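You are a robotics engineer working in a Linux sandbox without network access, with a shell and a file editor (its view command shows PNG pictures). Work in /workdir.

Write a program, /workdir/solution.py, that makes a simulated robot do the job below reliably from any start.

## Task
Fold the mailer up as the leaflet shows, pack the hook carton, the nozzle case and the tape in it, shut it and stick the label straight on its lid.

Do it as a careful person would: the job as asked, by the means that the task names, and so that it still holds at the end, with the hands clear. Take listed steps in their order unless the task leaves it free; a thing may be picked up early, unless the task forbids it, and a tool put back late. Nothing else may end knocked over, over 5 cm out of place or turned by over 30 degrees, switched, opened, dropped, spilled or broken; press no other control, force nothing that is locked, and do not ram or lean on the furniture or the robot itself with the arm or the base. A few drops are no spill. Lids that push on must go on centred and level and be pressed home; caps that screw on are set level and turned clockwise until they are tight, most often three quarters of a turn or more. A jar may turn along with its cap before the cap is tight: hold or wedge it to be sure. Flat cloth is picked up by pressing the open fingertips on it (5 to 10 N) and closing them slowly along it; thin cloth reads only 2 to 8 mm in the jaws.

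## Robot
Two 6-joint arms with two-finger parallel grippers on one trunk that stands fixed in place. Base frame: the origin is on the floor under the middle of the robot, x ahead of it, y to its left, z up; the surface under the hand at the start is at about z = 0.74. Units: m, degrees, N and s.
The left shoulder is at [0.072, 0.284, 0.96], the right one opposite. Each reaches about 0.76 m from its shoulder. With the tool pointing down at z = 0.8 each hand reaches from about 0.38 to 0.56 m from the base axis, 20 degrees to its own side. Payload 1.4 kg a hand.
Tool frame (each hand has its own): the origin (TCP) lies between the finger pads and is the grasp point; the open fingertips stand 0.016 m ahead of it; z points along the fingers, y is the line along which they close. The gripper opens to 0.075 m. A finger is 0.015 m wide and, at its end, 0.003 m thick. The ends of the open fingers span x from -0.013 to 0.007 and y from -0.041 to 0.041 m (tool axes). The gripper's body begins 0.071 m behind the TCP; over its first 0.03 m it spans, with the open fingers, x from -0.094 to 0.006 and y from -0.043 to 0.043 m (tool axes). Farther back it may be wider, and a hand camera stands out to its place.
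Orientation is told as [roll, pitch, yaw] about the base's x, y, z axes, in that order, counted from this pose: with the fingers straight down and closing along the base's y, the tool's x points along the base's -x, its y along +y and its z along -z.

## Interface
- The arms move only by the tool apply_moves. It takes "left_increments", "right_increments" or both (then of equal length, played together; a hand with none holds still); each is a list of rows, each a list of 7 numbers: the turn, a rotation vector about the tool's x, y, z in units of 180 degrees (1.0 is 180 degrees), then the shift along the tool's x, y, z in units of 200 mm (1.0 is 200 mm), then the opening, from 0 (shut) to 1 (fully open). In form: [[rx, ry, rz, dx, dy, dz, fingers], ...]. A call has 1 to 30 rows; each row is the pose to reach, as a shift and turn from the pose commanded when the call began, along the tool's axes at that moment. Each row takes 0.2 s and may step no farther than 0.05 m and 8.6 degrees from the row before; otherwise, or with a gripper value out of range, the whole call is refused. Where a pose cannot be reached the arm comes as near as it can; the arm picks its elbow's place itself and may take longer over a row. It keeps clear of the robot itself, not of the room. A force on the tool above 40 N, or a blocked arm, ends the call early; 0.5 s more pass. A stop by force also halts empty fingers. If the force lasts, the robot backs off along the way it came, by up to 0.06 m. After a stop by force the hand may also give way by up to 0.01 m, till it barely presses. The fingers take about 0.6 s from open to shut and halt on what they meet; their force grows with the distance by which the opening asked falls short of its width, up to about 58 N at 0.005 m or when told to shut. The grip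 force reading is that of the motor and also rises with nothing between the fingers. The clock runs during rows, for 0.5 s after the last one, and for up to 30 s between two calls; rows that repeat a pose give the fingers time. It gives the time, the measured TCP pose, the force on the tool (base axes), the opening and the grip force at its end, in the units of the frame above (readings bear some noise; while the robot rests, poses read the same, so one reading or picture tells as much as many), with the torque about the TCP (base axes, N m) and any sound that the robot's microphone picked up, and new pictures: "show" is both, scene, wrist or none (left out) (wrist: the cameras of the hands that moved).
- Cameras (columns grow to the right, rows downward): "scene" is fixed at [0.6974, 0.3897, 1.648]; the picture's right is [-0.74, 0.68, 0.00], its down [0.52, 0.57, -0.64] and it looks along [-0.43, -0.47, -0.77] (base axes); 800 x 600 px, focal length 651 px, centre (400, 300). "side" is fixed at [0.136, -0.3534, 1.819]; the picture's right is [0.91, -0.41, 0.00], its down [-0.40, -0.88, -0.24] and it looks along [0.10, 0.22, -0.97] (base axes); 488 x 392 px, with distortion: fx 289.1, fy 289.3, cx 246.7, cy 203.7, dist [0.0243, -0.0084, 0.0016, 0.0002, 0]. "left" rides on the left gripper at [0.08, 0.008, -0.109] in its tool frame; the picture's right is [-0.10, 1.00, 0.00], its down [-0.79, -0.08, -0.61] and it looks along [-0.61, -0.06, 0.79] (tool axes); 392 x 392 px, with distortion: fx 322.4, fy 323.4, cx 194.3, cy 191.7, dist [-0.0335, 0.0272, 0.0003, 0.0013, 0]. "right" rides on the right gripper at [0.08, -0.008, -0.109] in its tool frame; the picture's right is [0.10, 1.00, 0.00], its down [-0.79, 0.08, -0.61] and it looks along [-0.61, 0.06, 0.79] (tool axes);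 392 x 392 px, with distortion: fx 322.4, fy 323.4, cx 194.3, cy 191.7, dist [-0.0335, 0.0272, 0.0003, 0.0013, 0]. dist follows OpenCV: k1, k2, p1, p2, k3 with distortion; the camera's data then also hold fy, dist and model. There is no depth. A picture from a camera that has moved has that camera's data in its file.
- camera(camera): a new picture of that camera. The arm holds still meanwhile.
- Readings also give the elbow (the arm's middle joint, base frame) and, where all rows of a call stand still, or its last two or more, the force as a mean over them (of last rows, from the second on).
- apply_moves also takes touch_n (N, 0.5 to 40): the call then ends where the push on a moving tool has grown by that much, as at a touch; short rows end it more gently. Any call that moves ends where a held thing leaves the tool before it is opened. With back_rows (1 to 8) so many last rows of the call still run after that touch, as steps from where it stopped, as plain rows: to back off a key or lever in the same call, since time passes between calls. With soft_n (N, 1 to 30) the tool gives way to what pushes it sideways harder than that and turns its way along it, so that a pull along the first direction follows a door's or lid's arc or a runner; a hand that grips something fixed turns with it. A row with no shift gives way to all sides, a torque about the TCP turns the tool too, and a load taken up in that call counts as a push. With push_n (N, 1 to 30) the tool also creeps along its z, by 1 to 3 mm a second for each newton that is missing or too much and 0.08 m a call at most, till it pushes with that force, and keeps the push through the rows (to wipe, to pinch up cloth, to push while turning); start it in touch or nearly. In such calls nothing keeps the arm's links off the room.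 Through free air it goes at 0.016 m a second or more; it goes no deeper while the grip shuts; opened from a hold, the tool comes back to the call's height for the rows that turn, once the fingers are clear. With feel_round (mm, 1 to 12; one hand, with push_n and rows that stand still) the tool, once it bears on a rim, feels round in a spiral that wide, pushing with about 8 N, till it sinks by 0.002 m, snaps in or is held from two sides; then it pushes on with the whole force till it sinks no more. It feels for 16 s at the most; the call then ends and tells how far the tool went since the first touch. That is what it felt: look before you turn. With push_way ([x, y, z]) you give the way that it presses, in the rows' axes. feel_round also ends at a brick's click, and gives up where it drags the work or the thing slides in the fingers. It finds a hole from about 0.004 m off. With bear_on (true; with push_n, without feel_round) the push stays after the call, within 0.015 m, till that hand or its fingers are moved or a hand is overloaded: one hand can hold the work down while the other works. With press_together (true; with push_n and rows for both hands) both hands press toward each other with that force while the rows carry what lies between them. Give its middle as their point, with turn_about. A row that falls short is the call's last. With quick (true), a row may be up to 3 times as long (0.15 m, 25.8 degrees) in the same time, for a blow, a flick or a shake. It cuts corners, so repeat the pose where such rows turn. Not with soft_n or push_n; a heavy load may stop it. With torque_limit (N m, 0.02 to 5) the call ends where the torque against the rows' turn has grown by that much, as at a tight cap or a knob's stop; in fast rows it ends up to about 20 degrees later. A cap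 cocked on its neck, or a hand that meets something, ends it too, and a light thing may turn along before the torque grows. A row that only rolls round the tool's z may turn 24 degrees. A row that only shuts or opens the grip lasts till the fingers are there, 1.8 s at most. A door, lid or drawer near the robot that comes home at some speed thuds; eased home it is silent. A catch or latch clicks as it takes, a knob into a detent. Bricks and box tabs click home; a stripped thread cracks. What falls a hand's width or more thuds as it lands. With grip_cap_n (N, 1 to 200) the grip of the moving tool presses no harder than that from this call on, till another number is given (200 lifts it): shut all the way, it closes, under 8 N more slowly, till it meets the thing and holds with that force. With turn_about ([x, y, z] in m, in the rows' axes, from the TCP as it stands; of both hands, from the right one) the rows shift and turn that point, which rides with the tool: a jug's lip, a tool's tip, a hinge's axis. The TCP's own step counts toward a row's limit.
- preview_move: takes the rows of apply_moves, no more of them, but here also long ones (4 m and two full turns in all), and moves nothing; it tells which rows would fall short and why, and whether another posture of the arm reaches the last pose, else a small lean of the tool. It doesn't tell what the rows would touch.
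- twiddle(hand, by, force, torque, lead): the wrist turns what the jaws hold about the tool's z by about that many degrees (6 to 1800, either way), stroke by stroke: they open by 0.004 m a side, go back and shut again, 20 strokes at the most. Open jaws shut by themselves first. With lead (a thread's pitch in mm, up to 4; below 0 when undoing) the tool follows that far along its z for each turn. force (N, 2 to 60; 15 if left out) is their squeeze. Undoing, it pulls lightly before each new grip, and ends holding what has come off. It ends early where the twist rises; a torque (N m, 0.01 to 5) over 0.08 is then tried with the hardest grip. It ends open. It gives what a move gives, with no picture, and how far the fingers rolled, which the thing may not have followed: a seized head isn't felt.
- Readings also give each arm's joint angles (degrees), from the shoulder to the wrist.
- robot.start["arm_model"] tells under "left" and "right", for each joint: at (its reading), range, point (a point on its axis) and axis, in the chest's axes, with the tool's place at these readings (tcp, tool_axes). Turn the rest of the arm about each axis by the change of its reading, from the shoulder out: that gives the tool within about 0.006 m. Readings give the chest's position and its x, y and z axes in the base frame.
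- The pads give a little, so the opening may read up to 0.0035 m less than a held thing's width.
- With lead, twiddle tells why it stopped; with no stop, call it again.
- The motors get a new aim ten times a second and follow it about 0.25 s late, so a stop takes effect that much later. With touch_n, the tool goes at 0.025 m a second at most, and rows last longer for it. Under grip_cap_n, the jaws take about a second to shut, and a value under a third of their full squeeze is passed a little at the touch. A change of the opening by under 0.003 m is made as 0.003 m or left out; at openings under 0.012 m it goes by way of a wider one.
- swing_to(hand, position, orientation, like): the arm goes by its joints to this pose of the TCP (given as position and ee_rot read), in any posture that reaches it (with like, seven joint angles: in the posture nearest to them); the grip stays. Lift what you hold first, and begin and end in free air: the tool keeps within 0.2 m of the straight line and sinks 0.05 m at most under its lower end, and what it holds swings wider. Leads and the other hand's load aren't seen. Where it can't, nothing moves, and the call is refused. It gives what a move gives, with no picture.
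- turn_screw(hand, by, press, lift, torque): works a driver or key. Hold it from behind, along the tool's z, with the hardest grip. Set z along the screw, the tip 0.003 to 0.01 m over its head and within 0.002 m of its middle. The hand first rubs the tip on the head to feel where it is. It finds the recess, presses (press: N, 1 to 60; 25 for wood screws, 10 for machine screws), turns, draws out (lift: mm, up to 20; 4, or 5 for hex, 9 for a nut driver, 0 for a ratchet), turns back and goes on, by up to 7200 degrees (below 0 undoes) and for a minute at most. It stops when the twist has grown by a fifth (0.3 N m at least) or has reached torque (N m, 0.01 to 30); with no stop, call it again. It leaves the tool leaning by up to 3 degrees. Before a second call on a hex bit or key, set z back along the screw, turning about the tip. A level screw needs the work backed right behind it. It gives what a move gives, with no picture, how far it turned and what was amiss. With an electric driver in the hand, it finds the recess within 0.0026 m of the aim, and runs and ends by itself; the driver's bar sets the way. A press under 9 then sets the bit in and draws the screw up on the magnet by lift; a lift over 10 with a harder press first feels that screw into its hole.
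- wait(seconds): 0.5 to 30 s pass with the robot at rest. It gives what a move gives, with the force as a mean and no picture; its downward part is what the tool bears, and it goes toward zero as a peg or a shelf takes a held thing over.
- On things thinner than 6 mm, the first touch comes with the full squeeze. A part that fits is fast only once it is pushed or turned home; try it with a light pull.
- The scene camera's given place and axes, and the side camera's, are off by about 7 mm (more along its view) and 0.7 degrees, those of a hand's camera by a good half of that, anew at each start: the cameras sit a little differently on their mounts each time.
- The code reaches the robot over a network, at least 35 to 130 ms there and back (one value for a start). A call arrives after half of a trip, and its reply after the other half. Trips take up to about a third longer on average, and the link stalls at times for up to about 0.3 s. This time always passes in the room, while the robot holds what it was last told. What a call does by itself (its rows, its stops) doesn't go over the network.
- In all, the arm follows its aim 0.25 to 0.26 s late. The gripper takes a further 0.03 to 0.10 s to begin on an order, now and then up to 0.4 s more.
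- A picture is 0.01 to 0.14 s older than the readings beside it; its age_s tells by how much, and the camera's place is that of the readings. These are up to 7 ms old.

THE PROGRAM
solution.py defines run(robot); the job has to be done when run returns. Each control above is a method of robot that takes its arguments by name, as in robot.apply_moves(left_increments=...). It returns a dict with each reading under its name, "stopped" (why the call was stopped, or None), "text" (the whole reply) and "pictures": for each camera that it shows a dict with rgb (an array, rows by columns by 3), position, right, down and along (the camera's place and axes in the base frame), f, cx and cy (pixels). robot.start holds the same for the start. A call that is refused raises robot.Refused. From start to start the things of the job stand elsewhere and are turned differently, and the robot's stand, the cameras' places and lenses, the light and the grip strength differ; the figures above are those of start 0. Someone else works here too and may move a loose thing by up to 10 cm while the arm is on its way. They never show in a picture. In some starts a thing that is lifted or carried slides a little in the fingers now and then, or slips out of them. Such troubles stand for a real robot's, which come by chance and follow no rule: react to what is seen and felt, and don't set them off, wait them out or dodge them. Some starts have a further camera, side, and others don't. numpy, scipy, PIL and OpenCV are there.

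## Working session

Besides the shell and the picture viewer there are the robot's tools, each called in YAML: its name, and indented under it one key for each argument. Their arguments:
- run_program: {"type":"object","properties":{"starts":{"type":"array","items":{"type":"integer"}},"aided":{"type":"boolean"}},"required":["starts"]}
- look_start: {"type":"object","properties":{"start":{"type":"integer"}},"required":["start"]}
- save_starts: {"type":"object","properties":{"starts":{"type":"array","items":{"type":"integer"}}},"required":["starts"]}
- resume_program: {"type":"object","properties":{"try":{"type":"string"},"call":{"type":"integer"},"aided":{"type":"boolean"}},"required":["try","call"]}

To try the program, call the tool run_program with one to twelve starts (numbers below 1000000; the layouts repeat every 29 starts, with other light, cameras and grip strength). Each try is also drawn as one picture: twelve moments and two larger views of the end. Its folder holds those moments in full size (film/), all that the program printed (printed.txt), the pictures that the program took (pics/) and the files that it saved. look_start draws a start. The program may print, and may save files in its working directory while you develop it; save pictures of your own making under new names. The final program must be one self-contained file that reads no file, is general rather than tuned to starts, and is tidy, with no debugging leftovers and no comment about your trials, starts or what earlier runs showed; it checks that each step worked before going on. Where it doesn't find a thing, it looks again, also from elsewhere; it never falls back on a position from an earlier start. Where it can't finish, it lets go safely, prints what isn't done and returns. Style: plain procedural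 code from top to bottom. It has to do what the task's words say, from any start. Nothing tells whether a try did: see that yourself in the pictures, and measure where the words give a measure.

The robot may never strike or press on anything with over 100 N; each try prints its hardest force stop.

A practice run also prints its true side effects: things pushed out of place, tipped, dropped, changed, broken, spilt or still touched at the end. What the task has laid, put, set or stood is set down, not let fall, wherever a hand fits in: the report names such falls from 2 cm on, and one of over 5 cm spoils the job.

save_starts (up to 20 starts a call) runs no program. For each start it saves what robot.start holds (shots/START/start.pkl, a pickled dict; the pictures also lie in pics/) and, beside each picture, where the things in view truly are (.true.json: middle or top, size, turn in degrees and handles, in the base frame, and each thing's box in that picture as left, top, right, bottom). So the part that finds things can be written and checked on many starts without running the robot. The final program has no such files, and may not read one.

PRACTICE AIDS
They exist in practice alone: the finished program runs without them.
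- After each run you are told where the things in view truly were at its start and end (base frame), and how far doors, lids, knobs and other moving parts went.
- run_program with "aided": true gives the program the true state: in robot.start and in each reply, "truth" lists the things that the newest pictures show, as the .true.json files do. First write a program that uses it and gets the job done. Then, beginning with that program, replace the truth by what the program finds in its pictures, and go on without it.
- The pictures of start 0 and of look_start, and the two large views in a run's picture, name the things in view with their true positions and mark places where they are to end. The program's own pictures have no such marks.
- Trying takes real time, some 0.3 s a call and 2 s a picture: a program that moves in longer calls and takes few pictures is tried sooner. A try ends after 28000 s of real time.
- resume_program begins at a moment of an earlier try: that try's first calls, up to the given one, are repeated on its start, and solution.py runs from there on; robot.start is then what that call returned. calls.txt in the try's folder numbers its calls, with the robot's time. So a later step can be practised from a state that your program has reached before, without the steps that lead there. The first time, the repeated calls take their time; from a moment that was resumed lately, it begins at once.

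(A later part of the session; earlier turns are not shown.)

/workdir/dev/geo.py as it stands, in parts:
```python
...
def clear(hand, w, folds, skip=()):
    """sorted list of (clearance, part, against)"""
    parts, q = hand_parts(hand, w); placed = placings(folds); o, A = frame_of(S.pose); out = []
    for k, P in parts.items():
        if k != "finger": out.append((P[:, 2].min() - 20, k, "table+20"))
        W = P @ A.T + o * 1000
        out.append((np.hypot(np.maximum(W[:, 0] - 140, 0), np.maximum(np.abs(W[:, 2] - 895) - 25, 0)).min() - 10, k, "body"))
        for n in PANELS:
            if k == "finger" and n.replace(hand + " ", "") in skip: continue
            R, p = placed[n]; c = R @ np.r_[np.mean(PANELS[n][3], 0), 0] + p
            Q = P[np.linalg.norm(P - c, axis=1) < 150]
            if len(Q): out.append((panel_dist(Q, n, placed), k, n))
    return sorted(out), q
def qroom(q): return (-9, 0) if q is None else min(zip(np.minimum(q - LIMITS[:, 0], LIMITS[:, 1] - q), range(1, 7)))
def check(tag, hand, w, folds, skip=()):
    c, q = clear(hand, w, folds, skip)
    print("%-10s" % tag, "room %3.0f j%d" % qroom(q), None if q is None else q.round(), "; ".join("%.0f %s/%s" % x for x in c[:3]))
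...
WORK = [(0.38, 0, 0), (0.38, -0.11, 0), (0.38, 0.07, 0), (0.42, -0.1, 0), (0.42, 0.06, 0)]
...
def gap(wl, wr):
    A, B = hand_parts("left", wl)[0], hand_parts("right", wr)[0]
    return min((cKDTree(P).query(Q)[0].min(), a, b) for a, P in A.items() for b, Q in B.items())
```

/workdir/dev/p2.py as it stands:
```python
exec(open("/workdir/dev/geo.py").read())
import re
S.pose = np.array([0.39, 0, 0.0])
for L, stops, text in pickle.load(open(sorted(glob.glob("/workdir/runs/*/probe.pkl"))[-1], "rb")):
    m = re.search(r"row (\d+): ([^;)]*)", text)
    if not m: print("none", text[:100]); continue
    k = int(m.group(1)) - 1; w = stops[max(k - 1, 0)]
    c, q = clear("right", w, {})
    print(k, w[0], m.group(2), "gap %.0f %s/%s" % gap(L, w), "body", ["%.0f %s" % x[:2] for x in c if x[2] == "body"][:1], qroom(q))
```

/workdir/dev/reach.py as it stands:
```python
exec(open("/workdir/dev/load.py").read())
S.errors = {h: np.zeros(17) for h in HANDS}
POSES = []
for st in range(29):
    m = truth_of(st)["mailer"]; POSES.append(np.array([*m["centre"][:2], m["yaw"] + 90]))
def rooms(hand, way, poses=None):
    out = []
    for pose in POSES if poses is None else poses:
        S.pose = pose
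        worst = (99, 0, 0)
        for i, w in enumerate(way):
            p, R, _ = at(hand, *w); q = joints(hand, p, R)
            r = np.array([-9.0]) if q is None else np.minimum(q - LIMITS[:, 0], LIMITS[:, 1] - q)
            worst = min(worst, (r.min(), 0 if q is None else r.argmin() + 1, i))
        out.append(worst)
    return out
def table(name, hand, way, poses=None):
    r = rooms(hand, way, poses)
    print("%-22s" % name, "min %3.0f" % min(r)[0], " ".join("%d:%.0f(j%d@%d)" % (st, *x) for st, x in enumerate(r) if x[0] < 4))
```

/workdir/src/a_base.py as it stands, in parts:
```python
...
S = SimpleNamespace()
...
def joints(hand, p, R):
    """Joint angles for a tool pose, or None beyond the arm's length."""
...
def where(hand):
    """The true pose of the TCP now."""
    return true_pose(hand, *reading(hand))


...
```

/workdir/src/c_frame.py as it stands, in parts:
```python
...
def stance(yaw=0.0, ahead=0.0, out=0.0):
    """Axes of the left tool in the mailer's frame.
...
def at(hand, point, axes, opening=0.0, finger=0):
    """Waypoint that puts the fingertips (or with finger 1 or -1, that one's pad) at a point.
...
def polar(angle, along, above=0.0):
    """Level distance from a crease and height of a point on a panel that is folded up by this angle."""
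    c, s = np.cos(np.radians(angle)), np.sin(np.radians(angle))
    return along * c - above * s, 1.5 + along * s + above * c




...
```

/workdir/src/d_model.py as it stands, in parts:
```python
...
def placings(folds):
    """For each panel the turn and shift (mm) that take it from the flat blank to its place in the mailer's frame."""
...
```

resume_program:
  try: "007_start28"
  call: 32

```text
start 28: the program ran to its end; ended at 97 s after 35 calls; force stops 0; side effects: none; picture: runs/039_start28/film.png
truly, at the start (base frame, m): mailer middle [0.33, 0.002, 0.741], turned -86.0 degrees; hook carton middle [0.574, -0.285, 0.752], turned -83.0 degrees; mailer inside top [0.334, 0.002, 0.743], turned -86.0 degrees; nozzle case middle [0.494, -0.289, 0.752], turned -93.0 degrees; tape middle [0.414, -0.293, 0.752], turned 93.0 degrees; label middle [0.349, 0.374, 0.815], turned -88.0 degrees; mailer left outer wall middle [0.321, 0.127, 0.741], turned to -0.0 degrees (shut 90.0, open 0.0); mailer left wall top middle [0.319, 0.163, 0.741], turned to 0.0 degrees (shut 90.0, open 0.0); mailer left back ear middle [0.407, 0.121, 0.741], turned to 0.0 degrees (shut 90.0, open 0.0); mailer left front ear middle [0.237, 0.109, 0.741], turned to -0.0 degrees (shut 90.0, open 0.0); mailer left inner wall middle [0.316, 0.198, 0.741], turned to 0.0 degrees (shut 90.0, open 0.0); mailer back wall middle [0.416, 0.007, 0.741], turned to -0.0 degrees (shut 90.0, open 0.0); mailer front wall middle [0.244, -0.004, 0.741], turned to 0.0 degrees (shut 90.0, open 0.0); mailer left lid wing middle [0.494, 0.119, 0.741], turned to 0.0 degrees (shut 90.0, open 0.0); mailer lid middle [0.501, 0.013, 0.741], turned to -0.0 degrees (shut 90.0, open 0.0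); mailer right outer wall middle [0.338, -0.124, 0.741], turned to -0.0 degrees (shut 90.0, open 0.0)
truly, at the end (base frame, m): mailer middle [0.33, 0.002, 0.741], turned -86.0 degrees; hook carton middle [0.574, -0.285, 0.752], turned -83.0 degrees; mailer inside top [0.334, 0.002, 0.743], turned -86.0 degrees; nozzle case middle [0.494, -0.289, 0.752], turned -93.0 degrees; tape middle [0.414, -0.293, 0.752], turned 93.0 degrees; label middle [0.349, 0.374, 0.815], turned -88.0 degrees; mailer back wall middle [0.416, 0.007, 0.741], turned to -0.0 degrees (shut 90.0, open 0.0); mailer right wall top middle [0.341, -0.16, 0.741], turned to 0.0 degrees (shut 90.0, open 0.0); mailer right inner wall middle [0.343, -0.195, 0.741], turned to 0.0 degrees (shut 90.0, open 0.0); mailer right outer wall middle [0.338, -0.124, 0.741], turned to -0.0 degrees (shut 90.0, open 0.0); mailer right back ear middle [0.422, -0.106, 0.741], turned to 0.0 degrees (shut 90.0, open 0.0); mailer left back ear middle [0.407, 0.121, 0.741], turned to 0.0 degrees (shut 90.0, open 0.0); mailer lid middle [0.501, 0.013, 0.741], turned to -0.0 degrees (shut 90.0, open 0.0); mailer left lid wing middle [0.494, 0.119, 0.741], turned to 0.0 degrees (shut 90.0, open 0.0); mailer left outer wall middle [0.321, 0.127, 0.741], turned to -0.0 degrees (shut 90.0, open 0.0); mailer right lid wing middle [0.508, -0.093, 0.741], turned to 0.0 degrees (shut 90.0, open 0.0)
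truly, parts that move: mailer left outer wall turns from 90 (shut) to 0 (open) degrees: -0 at the start, -0 to -0 on the way, -0 at the end; mailer left wall top turns from 90 (shut) to 0 (open) degrees: 0 at the start, 0 to 0 on the way, 0 at the end; mailer left back ear turns from 90 (shut) to 0 (open) degrees: 0 at the start, 0 to 0 on the way, 0 at the end; mailer left front ear turns from 90 (shut) to 0 (open) degrees: -0 at the start, -0 to -0 on the way, -0 at the end; mailer left inner wall turns from 90 (shut) to 0 (open) degrees: 0 at the start, 0 to 0 on the way, 0 at the end; mailer back wall turns from 90 (shut) to 0 (open) degrees: -0 at the start, -0 to -0 on the way, -0 at the end; mailer front wall turns from 90 (shut) to 0 (open) degrees: 0 at the start, 0 to 0 on the way, 0 at the end; mailer left lid wing turns from 90 (shut) to 0 (open) degrees: 0 at the start, 0 to 0 on the way, 0 at the end
right hand would fall short: row 19, 20, 21, 22, 23, 24, 25, 26, 27, 28, 29, 30 (row 19: the arm would meet the other arm; short by 0.006 m and 0.0 degrees; no clear posture reaches the last pose from here)
```

```bash
cd /workdir && python3 dev/p2.py
```

```text
18 (-10, 51, 50) the arm would meet the other arm gap 1 house/finger body ['150 arm'] (np.float64(57.466538638740275), 3)
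none every row is in reach
28 (-10, -19, 50) the arm would meet the other arm gap 0 finger/finger body ['128 cam'] (np.float64(29.690278642297386), 6)
25 (-10, 2, 50) the arm would meet the other arm gap 1 house/house body ['72 cam'] (np.float64(48.84352901171329), 3)
none every row is in reach
none every row is in reach
none every row is in reach
none every row is in reach
20 (-10, 37, 50) the arm would meet the other arm gap 17 house/house body ['151 arm'] (np.float64(59.65567056941255), 3)
25 (-10, 2, 50) the arm would meet the other arm gap 2 house/finger body ['62 arm'] (np.float64(41.328373380366116), 3)
none every row is in reach
27 (-10, -12, 50) the arm would meet the other arm gap 2 house/finger body ['72 cam'] (np.float64(51.433559031492706), 3)
20 (-181, 150, 45) the arm would meet the robot's body gap 172 house/house body ['-8 house'] (np.float64(11.177409770037741), 3)
11 (-100, 150, 45) joint 3 at its end (1 is at the shoulder gap 166 house/house body ['-10 arm'] (np.float64(-2.285104028462314), 3)
7 (-64, 150, 45) the arm would meet the robot's body gap 137 house/house body ['28 cam'] (np.float64(18.92389642747625), 3)
8 (-73, 150, 45) the arm would meet the robot's body gap 164 house/finger body ['22 arm'] (np.float64(5.724177397395664), 3)
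```

```bash
cd /workdir && python3 - <<'E'
s=open('dev/geo.py').read()
s=s.replace('''.min() - 10, k, "body"))''','''.min() - 35, k, "body"))
        if hand == "left": out.append((np.hypot(np.maximum(255 - P[:, 1], 0), np.maximum(P[:, 2] - 78, 0)).min(), k, "feeder"))''')
s=s.replace('''out.append((P[:, 2].min() - 20, k, "table+20"))''','''out.append(((P[:, 2] - np.where((P[:, 1] < -150) & ((P[:, 0] > 60) | (P[:, 1] < -235)), 20, 3)).min(), k, "table"))''')
open('dev/geo.py','w').write(s)
E
cat > dev/p1.py <<'E'
exec(open("/workdir/dev/geo.py").read())
import itertools
def F(b): return {"back": 87, "front": 88, "left back ear": b, "right back ear": b}
def face(b, uv=(80, 126), off=-6):
    R, p = placings(F(b))["left back ear"]; return R @ [*uv, off] + p
res = []
for yaw, ahead, out in itertools.product(range(-90, 91, 15), range(-10, 51, 10), range(15, 61, 9)):
    sc = []
    for b in (0, 130, 40, 85):
        w = (face(b), stance(yaw, ahead, out), 0)
        r = min(qroom(joints("left", *at("left", *w)[:2]))[0] for S.pose in np.array(WORK))
        if r < 3: break
        S.pose = np.array([0.38, 0, 0.]); c, q = clear("left", w, F(b), ("back ear",))
        sc.append((min(r, c[0][0]), b, round(r), c[0]))
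        if sc[-1][0] < 1: break
    else: res.append((min(sc), yaw, ahead, out))
for (m, b, r, c), *o in sorted(res, reverse=True)[:12]: print(o, "b", b, "room", r, "%.0f %s/%s" % c)
E
time python3 dev/p1.py
```

```text
[15, 50, 33] b 0 room 32 16 cam/table
[30, 50, 33] b 0 room 33 15 house/feeder
[15, 50, 24] b 0 room 29 11 house/left wing
[15, 50, 42] b 0 room 35 10 cam/table
[30, 50, 24] b 130 room 21 9 house/left front ear
[0, 50, 33] b 0 room 31 7 cam/table
[30, 40, 24] b 130 room 29 7 house/left wing
[-15, 50, 24] b 0 room 28 6 finger/left wing
[45, 40, 15] b 130 room 27 6 house/left front ear
[15, 40, 33] b 130 room 30 6 house/left wing
[15, 50, 15] b 0 room 28 6 finger/left wing
[-90, 40, 15] b 130 room 27 6 house/left front ear
real	0m7.580s
user	0m7.687s
sys	0m0.060s
```

```bash
cd /workdir && cat > dev/p1.py <<'E'
exec(open("/workdir/dev/geo.py").read())
import itertools
def F(b): return {"back": 87, "front": 88, "left back ear": b, "right back ear": b}
def face(b, uv=(80, 128), off=-7):
    R, p = placings(F(b))["left back ear"]; return R @ [*uv, off] + p
for b, off in ((0, -14), (20, -7), (45, -7), (75, -7), (105, -7), (135, -5)):
  res = []
  for yaw, ahead, out in itertools.product(range(-90, 91, 22), range(-20, 51, 10), range(10, 61, 10)):
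        w = (face(b, off=off), stance(yaw, ahead, out), 0)
        r = min(qroom(joints("left", *at("left", *w)[:2]))[0] for S.pose in np.array(WORK))
        if r < 3: continue
        S.pose = np.array([0.38, 0, 0.]); c, q = clear("left", w, F(b))
        if min([x for x in c if x[1:] == ("finger", "left back ear")])[0] < 0.3: continue
        c = [x for x in c if x[1:] != ("finger", "left back ear")]
        res.append((min(r, c[0][0]), round(r), c[0], yaw, ahead, out))
  print("b", b, "; ".join("%s %.0f %s/%s r%d" % (tuple(o), *c, r) for m, r, c, *o in sorted(res, reverse=True)[:7]))
E
time python3 dev/p1.py
```

```text
b 0 (-2, -10, 40) 20 house/feeder r18; (-24, -10, 40) 18 house/left wing r19; (-2, 0, 40) 13 house/left wing r37; (-2, 10, 40) 13 house/left wing r48; (20, 0, 30) 12 house/feeder r38; (-2, 0, 50) 10 house/feeder r36; (20, 0, 20) 9 finger/left wing r30
b 20 (-2, -20, 40) 19 house/feeder r4; (86, -20, 20) 4 house/feeder r8; (-46, -20, 40) 1 cam/feeder r7; (-46, 10, 40) 0 cam/feeder r48; (-68, 10, 40) 0 cam/feeder r48; (-68, 0, 40) 0 cam/feeder r47; (-68, 0, 30) 0 finger/left wing r46
b 45 (-2, 0, 50) 15 house/feeder r38; (-2, 10, 50) 13 cam/feeder r37; (-24, -20, 50) 12 arm/feeder r13; (-2, -10, 50) 11 cyl/feeder r29; (-2, 30, 40) 11 house/left wing r43; (20, -20, 30) 9 house/left wing r11; (-2, -20, 40) 8 house/left wing r12
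b 75 (-2, 40, 10) 21 finger/left outer r29; (20, 40, 40) 21 finger/left outer r32; (20, 50, 30) 20 finger/left outer r21; (-2, 40, 20) 20 house/left wing r27; (-2, 40, 40) 20 finger/left outer r31; (-2, 40, 30) 20 house/left wing r28; (20, 50, 20) 20 finger/left outer r19
b 105 (-2, 40, 10) 22 finger/base r30; (20, 40, 10) 21 finger/left front ear r28; (20, 40, 20) 20 house/left wing r27; (64, 30, 20) 19 house/left front ear r21; (42, 40, 30) 19 house/left front ear r27; (64, 30, 30) 19 house/feeder r24; (-2, 40, 20) 18 house/left wing r27
b 135 (20, 50, 30) 17 house/left front ear r23; (20, 50, 40) 16 house/left wing r26; (-90, 20, 40) 15 house/left wing r37; (-2, 50, 20) 15 finger/front r22; (20, 40, 10) 14 house/lid r32; (-90, 20, 50) 14 house/left wing r37; (20, 40, 20) 12 house/left wing r30
real	0m29.498s
user	0m29.669s
sys	0m0.024s
```

```bash
cd /workdir && cat > dev/p1.py <<'E'
exec(open("/workdir/dev/geo.py").read())
import itertools
def F(b): return {"back": 87, "front": 88, "left front ear": b, "left back ear": 80}
def face(b, uv=(-84, 123), off=-7):
    R, p = placings(F(b))["left front ear"]; return R @ [*uv, off] + p
for b, off in ((0, -12), (45, -7), (90, -7), (135, -6)):
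  res = []
  for yaw, ahead, out in itertools.product(range(-90, 91, 30), range(0, 51, 10), range(0, 51, 10)):
        w = (face(b, off=off), stance(yaw, ahead, out), 0)
        r = min(qroom(joints("left", *at("left", *w)[:2]))[0] for S.pose in np.array(WORK))
        if r < 3: continue
        S.pose = np.array([0.38, 0, 0.]); c, q = clear("left", w, F(b))
        if min([x for x in c if x[1:] == ("finger", "left front ear")])[0] < 0.3: continue
        c = [x for x in c if x[1:] != ("finger", "left front ear")]
        res.append((min(r, c[0][0]), round(r), c[0], yaw, ahead, out))
  print("b", b, "; ".join("%s %.0f r%d" % (tuple(o), c[0], r) for m, r, c, *o in sorted(res, reverse=True)[:14]))
S.pose = np.array([0.39, 0, 0.])
H = ((16, 45, 3), stance(-90, 8, 25), 0)
for th, ah, out in ((0, 12, 25), (60, 15, 35), (100, 25, 42), (125, 32, 42), (146, 35, 42)):
    d, z = polar(th, 64.5) if th < 90 else polar(th, 52, -1.5)
    w = ((-54 - d, 24, max(z - 12 * (th < 90), 0)), stance(-90, ah, out), 24, -np.sign(stance(-90, ah, out)[0, 1]))
    f = {"back": 87, "front": th}
    check("fw%d" % th, "right", w, f, ("front",)); print("   gap %.0f %s/%s" % gap(H, w)); 
check("hold", "left", H, f, ("base",))
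E
time python3 dev/p1.py
```

```text
b 0 (-90, 20, 20) 18 r18; (-60, 20, 20) 17 r22; (-90, 10, 20) 17 r28; (-90, 20, 10) 16 r23; (60, 20, 10) 21 r15; (-60, 30, 10) 14 r17; (-90, 0, 20) 14 r38; (-60, 20, 10) 13 r26; (-90, 20, 0) 13 r29; (-90, 10, 10) 11 r32; (-60, 30, 0) 10 r24; (60, 20, 0) 26 r10; (60, 30, 0) 10 r8; (-90, 10, 0) 7 r38
b 45 (0, 20, 40) 25 r34; (0, 30, 40) 24 r25; (0, 30, 30) 24 r23; (30, 20, 10) 23 r33; (30, 20, 20) 23 r32; (30, 10, 20) 22 r42; (60, 0, 10) 26 r22; (60, 10, 10) 26 r20; (30, 20, 30) 20 r33; (60, 20, 10) 26 r19; (60, 30, 10) 25 r18; (30, 30, 30) 18 r23; (30, 20, 0) 17 r36; (0, 40, 40) 23 r17
b 90 (30, 40, 40) 22 r22; (-30, 30, 30) 21 r25; (30, 30, 30) 21 r27; (0, 30, 40) 21 r29; (30, 30, 40) 20 r29; (0, 40, 40) 21 r20; (0, 30, 50) 20 r31; (0, 30, 30) 19 r27; (30, 20, 40) 18 r37; (0, 20, 50) 18 r37; (30, 40, 30) 18 r18; (0, 40, 30) 18 r18; (0, 20, 40) 17 r38; (0, 20, 30) 17 r37
b 135 (-60, 10, 50) 13 r39; (-60, 10, 40) 13 r40; (-60, 20, 50) 12 r30; (-30, 20, 50) 10 r35; (-90, 0, 50) 10 r39; (-60, 10, 30) 10 r43; (-30, 30, 50) 7 r26; (-30, 20, 40) 7 r34; (-30, 20, 30) 3 r35; (-30, 30, 40) 3 r25; (-60, 0, 30) 2 r54; (-60, 0, 40) 2 r49; (-60, 0, 50) 2 r39; (-30, 40, 50) 0 r19
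fw0        room  39 j3 [ 52.  25. 136.  -8.  84. -39.] 21 arm/body; 36 house/body; 37 cyl/body
   gap 43 house/house
fw60       room  37 j3 [ 45.  16. 138. -10.  75. -45.] 42 finger/right front ear; 45 finger/base; 49 arm/body
   gap 27 house/finger
fw100      room  33 j3 [ 40.  18. 142. -25.  72. -52.] 37 finger/right front ear; 38 cam/right front ear; 44 finger/base
   gap 17 house/finger
fw125      room  31 j3 [ 39.  23. 144. -35.  75. -56.] 36 finger/base; 37 cam/right front ear; 40 finger/right front ear
   gap 17 house/finger
fw146      room  32 j3 [ 39.  28. 143. -42.  75. -58.] 23 finger/base; 35 cam/right front ear; 42 finger/back
   gap 18 house/finger
hold       room  63 j6 [ 34.  37. 111.  11.  74. -55.] 0 arm/flap; 0 finger/front; 9 arm/lid
real	0m10.215s
user	0m10.231s
sys	0m0.084s
```

```bash
cd /workdir && ls . src dev && cat mk.sh && cat src/a_base.py
```

```text
.:
__pycache__
dev
mk.sh
pics
runs
shots
solution.py
src
start0
v

dev:
cal0.py
cal1.py
devlib.py
e1.py
e2.py
e_back.py
fit0.py
geo.py
kin.py
lay.py
lib0.py
load.py
maps.py
p1.py
p2.py
r1.py
reach.py
refine.py
show.py
t1.py
tips.py
vis0.py

src:
a_base.py
b_cam.py
c_frame.py
d_model.py
#!/bin/bash
cd /workdir; cat src/*.py dev/devlib.py ${1:-dev/e1.py} > solution.py; python3 -m py_compile solution.py
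"""Fold a roll-end mailer, pack three things in it, shut it and label it.

Lengths are in metres unless a name or comment says mm; angles are in degrees.
The mailer's frame has its origin on the table under the middle of the base panel,
u toward the lid, v to the left and z up.
"""
from collections import namedtuple
from types import SimpleNamespace

import cv2
import numpy as np
from scipy.ndimage import map_coordinates
from scipy.optimize import least_squares
from scipy.spatial.transform import Rotation

HANDS = ("left", "right")
SIGN = {"left": 1, "right": -1}
OTHER = {"left": "right", "right": "left"}
TABLE = 0.74
JAW = 0.075
X, Y, Z = np.eye(3)
DOWN = np.diag([-1.0, 1.0, -1.0])
TIP = np.array([0.0, 0.0, 0.016])
LIMITS = np.array([[-148, 173], [-88, 118], [25, 175], [-88, 88], [2, 178], [-118, 118]], float)
UPPER_ARM, FOREARM, WRIST_LINK = 0.264, (0.245, 0.06), 0.074
WRIST = np.array([-0.044, 0.0, -0.1663])

S = SimpleNamespace()


class Failed(Exception):
    """A step that did not work and cannot be made good."""


# ---------------------------------------------------------------- geometry

def turn(axis, degrees):
    """Rotation matrix about a unit axis."""
    return cv2.Rodrigues(np.asarray(axis, float) * np.radians(degrees))[0]


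def turn_of(R):
    """Rotation vector of a matrix, in degrees."""
    return Rotation.from_matrix(R).as_rotvec(degrees=True)


def unit(v):
    return np.asarray(v, float) / np.linalg.norm(v)


def from_angles(angles):
    return Rotation.from_euler("xyz", angles, degrees=True).as_matrix() @ DOWN


# ---------------------------------------------------------------- arms

def joints(hand, p, R):
    """Joint angles for a tool pose, or None beyond the arm's length."""
    s = SIGN[hand]
    wrist = p + R @ WRIST - [0.06, 0.3 * s, 0.96]
    heading = np.arctan2(wrist[1], wrist[0])
    out = np.array([np.cos(heading), np.sin(heading), 0.0])
    across = np.array([-out[1], out[0], 0.0])
    pitch = np.arctan2(R[:, 2] @ out, R[2, 2]) % (2 * np.pi)
    link = np.sin(pitch) * out + np.cos(pitch) * Z
    hinge = np.cos(pitch) * -out + np.sin(pitch) * Z
    end = wrist - WRIST_LINK * link
    r, h, fore = end @ out - 0.02, end[2], np.hypot(*FOREARM)
    cosine = (r * r + h * h - UPPER_ARM ** 2 - fore ** 2) / (2 * UPPER_ARM * fore)
    if abs(cosine) > 1:
        return None
    bend = np.arccos(cosine)
    shoulder = np.arctan2(r, h) - np.arctan2(fore * np.sin(bend), UPPER_ARM + fore * np.cos(bend))
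    elbow = bend + np.arctan2(FOREARM[1], FOREARM[0])
    lean = np.pi / 2 + s * np.arcsin(np.clip(R[:, 2] @ across, -1, 1))
    roll = s * np.arctan2(-R[:, 1] @ hinge, -R[:, 0] @ hinge)
    return np.degrees([-s * heading, shoulder, elbow, pitch - shoulder - elbow, lean, roll])


def tool_pose(hand, q):
    s = SIGN[hand]
    R = turn(Z, -s * q[0])
    p = np.array([0.06, 0.3 * s, 0.96]) + 0.02 * R[:, 0]
    R = R @ turn(Y, q[1])
    p = p + UPPER_ARM * R[:, 2]
    R = R @ turn(Y, q[2])
    p = p + R @ [-FOREARM[1], 0, FOREARM[0]]
    R = R @ turn(Y, q[3])
    p = p + WRIST_LINK * R[:, 2]
    R = R @ turn(X, -s * (q[4] - 90)) @ turn(Z, -s * q[5])
    return p - R @ WRIST, R


def room(hand, p, R):
    """Degrees left to the nearest joint limit at this pose."""
    q = joints(hand, p, R)
    return -90.0 if q is None else min((q - LIMITS[:, 0]).min(), (LIMITS[:, 1] - q).min())


def true_pose(hand, p, R, errors=None):
    """Where the tool really is when the motors read this pose.

    The errors are six joint offsets, a shift of the arm's foot (mm) and the sag of two joints.
    """
    e = S.errors[hand] if errors is None else errors
    q = joints(hand, p, R)
    if q is None:
        return p, R
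    q = q + e[:6]
    q[2] += e[9] * np.sin(np.radians(q[1] + q[2]))
    q[3] += e[10] * np.sin(np.radians(q[1] + q[2] + q[3]))
    p, R = tool_pose(hand, q)
    return p + e[6:9] / 1000, R


def read_pose(hand, p, R):
    """The pose to command so that the tool really gets to this one."""
    aim_p, aim_R = p, R
    for _ in range(3):
        got_p, got_R = true_pose(hand, aim_p, aim_R)
        aim_p, aim_R = aim_p + p - got_p, R @ got_R.T @ aim_R
    return aim_p, Rotation.from_matrix(aim_R).as_matrix()


def reading(hand):
    return np.array(S.last[hand + "_position"]), from_angles(S.last[hand + "_ee_rot"])


def where(hand):
    """The true pose of the TCP now."""
    return true_pose(hand, *reading(hand))


def aim(hand):
    """The true pose that the hand was last sent to."""
    return true_pose(hand, *S.command[hand])


def rows_between(ways, step, swing):
    """Cut each hand's list of (place, axes, opening) into equally many short rows."""
    rows = {hand: [] for hand in ways}
    now = {hand: aim(hand) for hand in ways}
    for index in range(max(len(way) for way in ways.values())):
        goal = {hand: way[min(index, len(way) - 1)] for hand, way in ways.items()}
        shift = {hand: goal[hand][0] - now[hand][0] for hand in ways}
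        spin = {hand: turn_of(goal[hand][1] @ now[hand][1].T) for hand in ways}
        count = max(max(np.linalg.norm(shift[h]) / step, np.linalg.norm(spin[h]) / swing) for h in ways)
        count = max(1, int(np.ceil(count - 0.01)))
        for hand in ways:
            for part in np.arange(1, count + 1) / count:
                pose = now[hand][0] + part * shift[hand], turn(spin[hand], part) @ now[hand][1]
                rows[hand].append((*read_pose(hand, *pose), goal[hand][2]))
            now[hand] = goal[hand][:2]
    return rows


def move(ways, step=0.035, swing=7.5, rest=0, **options):
    """Take one or both hands through their waypoints; False if they stopped or fell short."""
    rows = rows_between(ways, step, swing)
    for hand in rows:
        rows[hand] += rows[hand][-1:] * rest
    for first in range(0, len(next(iter(rows.values()))), 30):
        increments = {}
        for hand in rows:
            p0, R0 = S.command[hand]
            increments[hand + "_increments"] = [
                [*(turn_of(R0.T @ R) / 180), *(R0.T @ (p - p0) / 0.2), float(np.clip(opening / JAW, 0, 1))]
                for p, R, opening in rows[hand][first:first + 30]]
        S.last = S.robot.apply_moves(**increments, **options)
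        fell_short = False
        for hand in rows:
            p, R, S.opening[hand] = rows[hand][first:first + 30][-1]
            short = hand + " hand out of reach" in S.last["text"]
            S.command[hand] = reading(hand) if S.last["stopped"] or short else (p, R)
            fell_short |= short
        if S.last["stopped"] or fell_short:
            return False
    return True


def go(hand, p, R, opening=None, **options):
    return move({hand: [(p, R, S.opening[hand] if opening is None else opening)]}, **options)


def park_pose(hand):
    return np.array([0.29, 0.38 * SIGN[hand], 0.97]), DOWN, S.opening[hand]


def begin(robot):
    S.robot, S.last = robot, robot.start
    S.command = {hand: reading(hand) for hand in HANDS}
    S.opening = {hand: S.last[hand + "_opening"] for hand in HANDS}
    S.errors = {hand: np.zeros(17) for hand in HANDS}
    S.fixed = {name: camera_of(picture) for name, picture in robot.start["pictures"].items() if name not in HANDS}
    S.mount = {}
    for hand in HANDS:
        camera, (p, R) = camera_of(robot.start["pictures"][hand]), reading(hand)
        S.mount[hand] = camera._replace(p=R.T @ (camera.p - p), R=R.T @ camera.R)
```

```bash
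cd /workdir && cat src/b_cam.py
```

```text
# ---------------------------------------------------------------- cameras

Camera = namedtuple("Camera", "p R focal centre dist")
View = namedtuple("View", "name camera rgb")


def camera_of(picture):
    axes = Rotation.from_matrix(np.column_stack([picture[k] for k in ("right", "down", "along")])).as_matrix()
    return Camera(np.array(picture["position"], float), axes,
                  np.array([picture["f"], picture.get("fy", picture["f"])]),
                  np.array([picture["cx"], picture["cy"]]), np.array(picture.get("dist", np.zeros(5)), float))


def nudged(camera, change):
    """The camera shifted (mm) and turned (degrees) along its parent's axes."""
    return camera._replace(p=camera.p + change[:3] / 1000, R=turn(change[3:], 1) @ camera.R)


def hand_camera(hand, read, errors=None):
    e = S.errors[hand] if errors is None else errors
    p, R = true_pose(hand, *read, e)
    mount = nudged(S.mount[hand], e[11:])
    return mount._replace(p=p + R @ mount.p, R=R @ mount.R)


def project(camera, points):
    """Pixels of points; those behind the camera or far outside its view land off the picture."""
    local = (points - camera.p) @ camera.R
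    depth = np.maximum(local[..., 2], 1e-3)
    x, y = np.clip(local[..., 0] / depth, -1.5, 1.5), np.clip(local[..., 1] / depth, -1.5, 1.5)
    k1, k2, p1, p2, k3 = camera.dist
    r2 = x * x + y * y
    gain = 1 + r2 * (k1 + r2 * (k2 + r2 * k3))
    bent = np.stack([x * gain + 2 * p1 * x * y + p2 * (r2 + 2 * x * x),
                     y * gain + p1 * (r2 + 2 * y * y) + 2 * p2 * x * y], -1)
    return bent * camera.focal + camera.centre


def look(name):
    rgb = S.robot.camera(camera=name)["pictures"][name]["rgb"]
    return View(name, hand_camera(name, reading(name)) if name in HANDS else S.fixed[name], rgb)


def top_view(view, centre, z, half, cell):
    """The picture laid onto a level plane: rows run along x, columns along y. Also where it has data."""
    steps = np.arange(-round(half / cell), round(half / cell) + 1) * cell
    x, y = np.meshgrid(centre[0] + steps, centre[1] + steps, indexing="ij")
    pixels = project(view.camera, np.stack([x, y, np.full_like(x, z)], -1)).astype(np.float32)
    seen = ((pixels >= 0) & (pixels <= np.array(view.rgb.shape[1::-1]) - 1)).all(-1)
    return cv2.remap(view.rgb, pixels[..., 0], pixels[..., 1], cv2.INTER_LINEAR).astype(np.float32), seen


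# ---------------------------------------------------------------- the flat blank

BOARD = 0.003
# Left half of the blank's outline (u, v in mm), in runs that have card on their right.
OUTLINE = [
    [(-118.5, 11), (-118.5, 89)],
    [(-116.5, 91), (-114.8, 115.3), (-100.6, 139.5), (-60, 139.5)],
    [(-55.1, 143), (-55.1, 158)],
    [(-51.2, 160), (-47.8, 227.3), (-42, 227.3)],
    [(-14, 227.3), (14, 227.3)],
    [(42, 227.3), (47.8, 227.3), (51.2, 160)],
    [(55.1, 158), (55.1, 143)],
    [(60, 139.5), (100.6, 139.5), (114.8, 115.3), (115.7, 104)],
    [(127.4, 102.8), (135.4, 113.6), (148.6, 126.4), (165.3, 138), (196.8, 138), (216.5, 84)],
    [(226, 77.5), (263, 77.5), (272.6, 74.4), (279.5, 67.4), (282.8, 58), (282.8, 0)]]
SLOTS = [[(17, 84.5), (39, 84.5)], [(39, 89), (17, 89)], [(-39, 84.5), (-17, 84.5)], [(-17, 89), (-39, 89)]]


def frame_of(pose):
    """Origin and axes of the mailer from its x, y and yaw."""
    return np.array([pose[0], pose[1], TABLE]), turn(Z, pose[2])


def outline_points(pose):
    """Points along the flat blank's upper edge, and the way out of the card at each."""
    points, normals = [], []
    for line in OUTLINE + SLOTS:
        for a, b in zip(np.array(line[:-1], float), np.array(line[1:], float)):
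            length, along = np.linalg.norm(b - a), unit(b - a)
            count = max(1, int((length - 3) / 4))
            for distance in 1.5 + (length - 3) * (np.arange(count) + 0.5) / count:
                for mirror in ([1, 1, 1], [1, -1, 1]):
                    points.append(np.r_[(a + distance * along) / 1000, BOARD] * mirror)
                    normals.append(np.r_[-along[1], along[0], 0] * mirror)
    origin, axes = frame_of(pose)
    return np.array(points) @ axes.T + origin, np.array(normals) @ axes.T


def find_blank(views):
    """Rough x, y and yaw of the blank, by sliding its shape over the card-coloured part of the table."""
    cell, half, centre = 0.005, 0.7, (0.4, 0.0)
    votes = 0
    for view in views:
        rgb, seen = top_view(view, centre, TABLE, half, cell)
        warmth, bright = np.log((rgb[..., 0] + 5) / (rgb[..., 2] + 5)), rgb.mean(-1)
        lit = seen & (bright > 70)
        warmth -= np.percentile(warmth[lit], 25)
        votes = votes + (lit & (warmth > 0.25) & (warmth < 0.9)) * 1.0 - (lit & (warmth < 0.18) & (bright < 215))
    side = np.array([corner for line in OUTLINE for corner in line]) / 1000
    shape = np.vstack([side, side[::-1] * [1, -1]])
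    best = (-np.inf, None)
    for yaw in range(-60, 61, 2):
        inside = np.zeros((131, 131), np.uint8)
        cv2.fillPoly(inside, [np.int32((shape @ turn(Z, yaw)[:2, :2].T / cell + 65)[:, ::-1] * 16)], 1, shift=4)
        rim = cv2.dilate(inside, np.ones((11, 11), np.uint8)) - inside
        score = cv2.filter2D(np.float32(votes), -1, np.float32(inside) - 1.5 * rim, borderType=cv2.BORDER_CONSTANT)
        row, column = np.unravel_index(score.argmax(), score.shape)
        if score.max() / inside.sum() > best[0]:
            best = (score.max() / inside.sum(), np.r_[centre + np.array([row, column]) * cell - half, yaw])
    return best


def fit_outline(view, pose, reach=40):
    """The camera's true place that puts the blank's outline on its edges in the picture.

    Gives the camera, the covariance of its place (mm, degrees) and how many edge points agree.
    """
    smooth = cv2.GaussianBlur(np.float32(view.rgb), (0, 0), 0.7)
    warmth, bright = smooth[..., 0] - smooth[..., 2], smooth.mean(-1)
    points, normals = outline_points(pose)
    change = np.zeros(6)
    for span in [r for r in (40, 25, 15, 8, 5, 3, 3) if r <= reach]:
        camera = nudged(view.camera, change)
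        pixels = project(camera, points)
        along = project(camera, points + 0.001 * np.cross(normals, Z)) - pixels
        out = np.c_[-along[:, 1], along[:, 0]] / (np.linalg.norm(along, axis=1, keepdims=True) + 1e-9)
        out *= np.sign(((project(camera, points + 0.001 * normals) - pixels) * out).sum(1, keepdims=True))
        offsets = np.arange(-span - 3, span + 3.01, 0.5)
        line = (pixels[:, None] + offsets[:, None] * out[:, None])[..., ::-1].transpose(2, 0, 1)
        warm, light = (map_coordinates(layer, line, order=1, cval=np.nan) for layer in (warmth, bright))
        drop = np.nan_to_num((warm[:, 4:-8] - warm[:, 8:-4]) * (light[:, 12:] > 70) * (light[:, :-12] > 90))
        shift, strength = peak(drop, offsets[6:-6])
        found = strength > 15
        if found.sum() < 20:
            return view.camera, None, 0
        edge = (pixels + shift[:, None] * out)[found]

        def misses(x):
            return ((project(nudged(view.camera, x), points[found]) - edge) * out[found]).sum(1)

        prior = np.diag([1 / 20 ** 2] * 3 + [1 / 6 ** 2] * 3) * max(1, span / 3) ** 3
        change, covariance = robust_steps(misses, change, prior, max(0.5, span / 5))
    return nudged(view.camera, change), covariance, int((np.abs(misses(change)) < 0.7).sum())


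def peak(profiles, offsets):
    """Place and height of each row's highest value; no height where that lies at an end."""
    rows, top = np.arange(len(profiles)), profiles.argmax(1)
    inner = np.clip(top, 1, profiles.shape[1] - 2)
    before, height, after = (profiles[rows, inner + k] for k in (-1, 0, 1))
    fraction = np.clip(0.5 * (before - after) / np.minimum(before + after - 2 * height, -1e-6), -1, 1)
    return offsets[inner] + fraction * (offsets[1] - offsets[0]), height * (top == inner)


def robust_steps(misses, x, prior, scale, count=4):
    """Gauss-Newton steps that give little weight to misses far over the scale."""
    for _ in range(count):
        miss = misses(x)
        slopes = np.column_stack([(misses(x + 0.01 * e) - miss) / 0.01 for e in np.eye(len(x))])
        weight = 1 / (1 + (miss / scale) ** 2)
        normal = slopes.T @ (weight[:, None] * slopes) + prior
        x = x - np.linalg.solve(normal, slopes.T @ (weight * miss) + prior @ x)
    return x, np.linalg.inv(normal)


# ---------------------------------------------------------------- calibration

FINGERTIPS = np.array([[0.006, -0.039, 0.016], [0.006, 0.039, 0.016]])
ERROR_SIZES = np.array([2] * 6 + [6] * 3 + [0.7] * 2 + [4] * 3 + [0.7] * 3, float)


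def fingertip_pixels(hand, views):
    """The ends of the open fingers: they stay dark while the background changes."""
    lightest = np.sort([np.float32(view.rgb).mean(-1) for view in views], 0)[-len(views) // 3]
    tips = []
    for guess in project(S.mount[hand], FINGERTIPS):
        left, top = np.int32(guess) - 40
        patch = cv2.resize(lightest[top:top + 85, left:left + 80], None, fx=4, fy=4, interpolation=cv2.INTER_CUBIC)
        dark = patch < (np.percentile(patch, 3) + np.median(patch[:100])) / 2
        _, labels, boxes, _ = cv2.connectedComponentsWithStats(np.uint8(dark))
        finger = 1 + boxes[1:, cv2.CC_STAT_AREA].argmax()
        end = boxes[finger, cv2.CC_STAT_TOP]
        tips.append([left + (np.where(labels[end + 8] == finger)[0].mean() + 0.5) / 4 - 0.5, top + end / 4 - 0.5])
    return np.array(tips)


def viewing_poses(hand, pose):
    """Tool poses of many kinds from which the hand's camera sees much of the blank."""
    s, (origin, axes) = SIGN[hand], frame_of(pose)
    poses = []
    for u, v, yaw, ahead, inward in [
            (50, 70, -15, 0, 0), (60, 30, 20, -25, 0), (30, 60, 45, 15, 10), (80, 60, 60, -10, 30), (20, 20, 85, 0, 0),
            (40, 60, 90, 30, -5), (60, 90, 115, -10, -10), (70, 20, 110, 10, 35), (40, 100, 55, 5, -20)]:
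        R = axes @ turn(Y, -ahead) @ turn(X, -s * inward) @ turn(Z, -s * yaw) @ DOWN
        target = origin + axes @ [u / 1000, s * v / 1000, 0]
        toward_shoulder = unit([0.06, 0.3 * s, TABLE] - target)
        sight = R @ [-0.5, 0, 0.866]
        for retreat in np.arange(0, 0.16, 0.02):
            camera = target + retreat * toward_shoulder + sight * 0.25 / sight[2]
            p = camera - R @ S.mount[hand].p
            if room(hand, p, R) > 5 and camera[0] > 0.2 and p[2] > TABLE + 0.09:
                poses.append((p, R))
                break
    return poses


def survey(hand, pose):
    """Look at the blank from all round; for each view the reading and the camera's place in the mailer's frame."""
    origin, axes = frame_of(pose)
    views, sightings = [], []
    for p, R in viewing_poses(hand, pose):
        go(hand, p, R, JAW, step=0.045, rest=1)
        views.append(look(hand))
        camera, covariance, count = fit_outline(views[-1], pose)
        if count >= 50:
            spread = np.kron(np.eye(2), axes)
            covariance = spread.T @ covariance @ spread * 0.3 + np.diag([1.0] * 3 + [0.04] * 3)
            sightings.append((reading(hand), axes.T @ (camera.p - origin), axes.T @ camera.R,
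                              np.linalg.cholesky(np.linalg.inv(covariance)).T))
    if len(sightings) < 4:
        raise Failed("the mailer is not seen well enough by the %s hand" % hand)
    return sightings, fingertip_pixels(hand, views)


def calibrate(pose, surveys):
    """Set both arms' errors from their surveys, and give the mailer's pose in the frame that they then share."""
    def misses(x):
        origin, axes = frame_of(pose + x[:3] * [0.001, 0.001, 1])
        parts = [x[:3] / [15, 15, 2]]
        for hand, errors in zip(HANDS, x[3:].reshape(2, -1)):
            sightings, tips = surveys[hand]
            parts += [errors / ERROR_SIZES, (project(nudged(S.mount[hand], errors[11:]), FINGERTIPS) - tips).ravel() / 0.5]
            for read, p, R, weight in sightings:
                camera = hand_camera(hand, read, errors)
                parts.append(weight @ np.r_[(axes.T @ (camera.p - origin) - p) * 1000, turn_of(axes.T @ camera.R @ R.T)])
        return np.concatenate(parts)

    fit = least_squares(misses, np.zeros(37), loss="soft_l1", f_scale=2.0, diff_step=None, max_nfev=25)
    S.errors = dict(zip(HANDS, fit.x[3:].reshape(2, -1)))
    return pose + fit.x[:3] * [0.001, 0.001, 1]


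def find_mailer():
    """Find the blank and use it as the target that calibrates the arms and the fixed cameras."""
    move({hand: [park_pose(hand)] for hand in HANDS}, step=0.045)
    views = [look(name) for name in S.fixed]
    score, pose = find_blank(views)
    surveys = {}
    for hand in HANDS:
        surveys[hand] = survey(hand, pose)
        go(hand, *park_pose(hand), step=0.045)
    S.pose = calibrate(pose, surveys)
    for view in views:
        camera, _, count = fit_outline(view, S.pose, reach=15)
        if count >= 80:
            S.fixed[view.name] = camera
```

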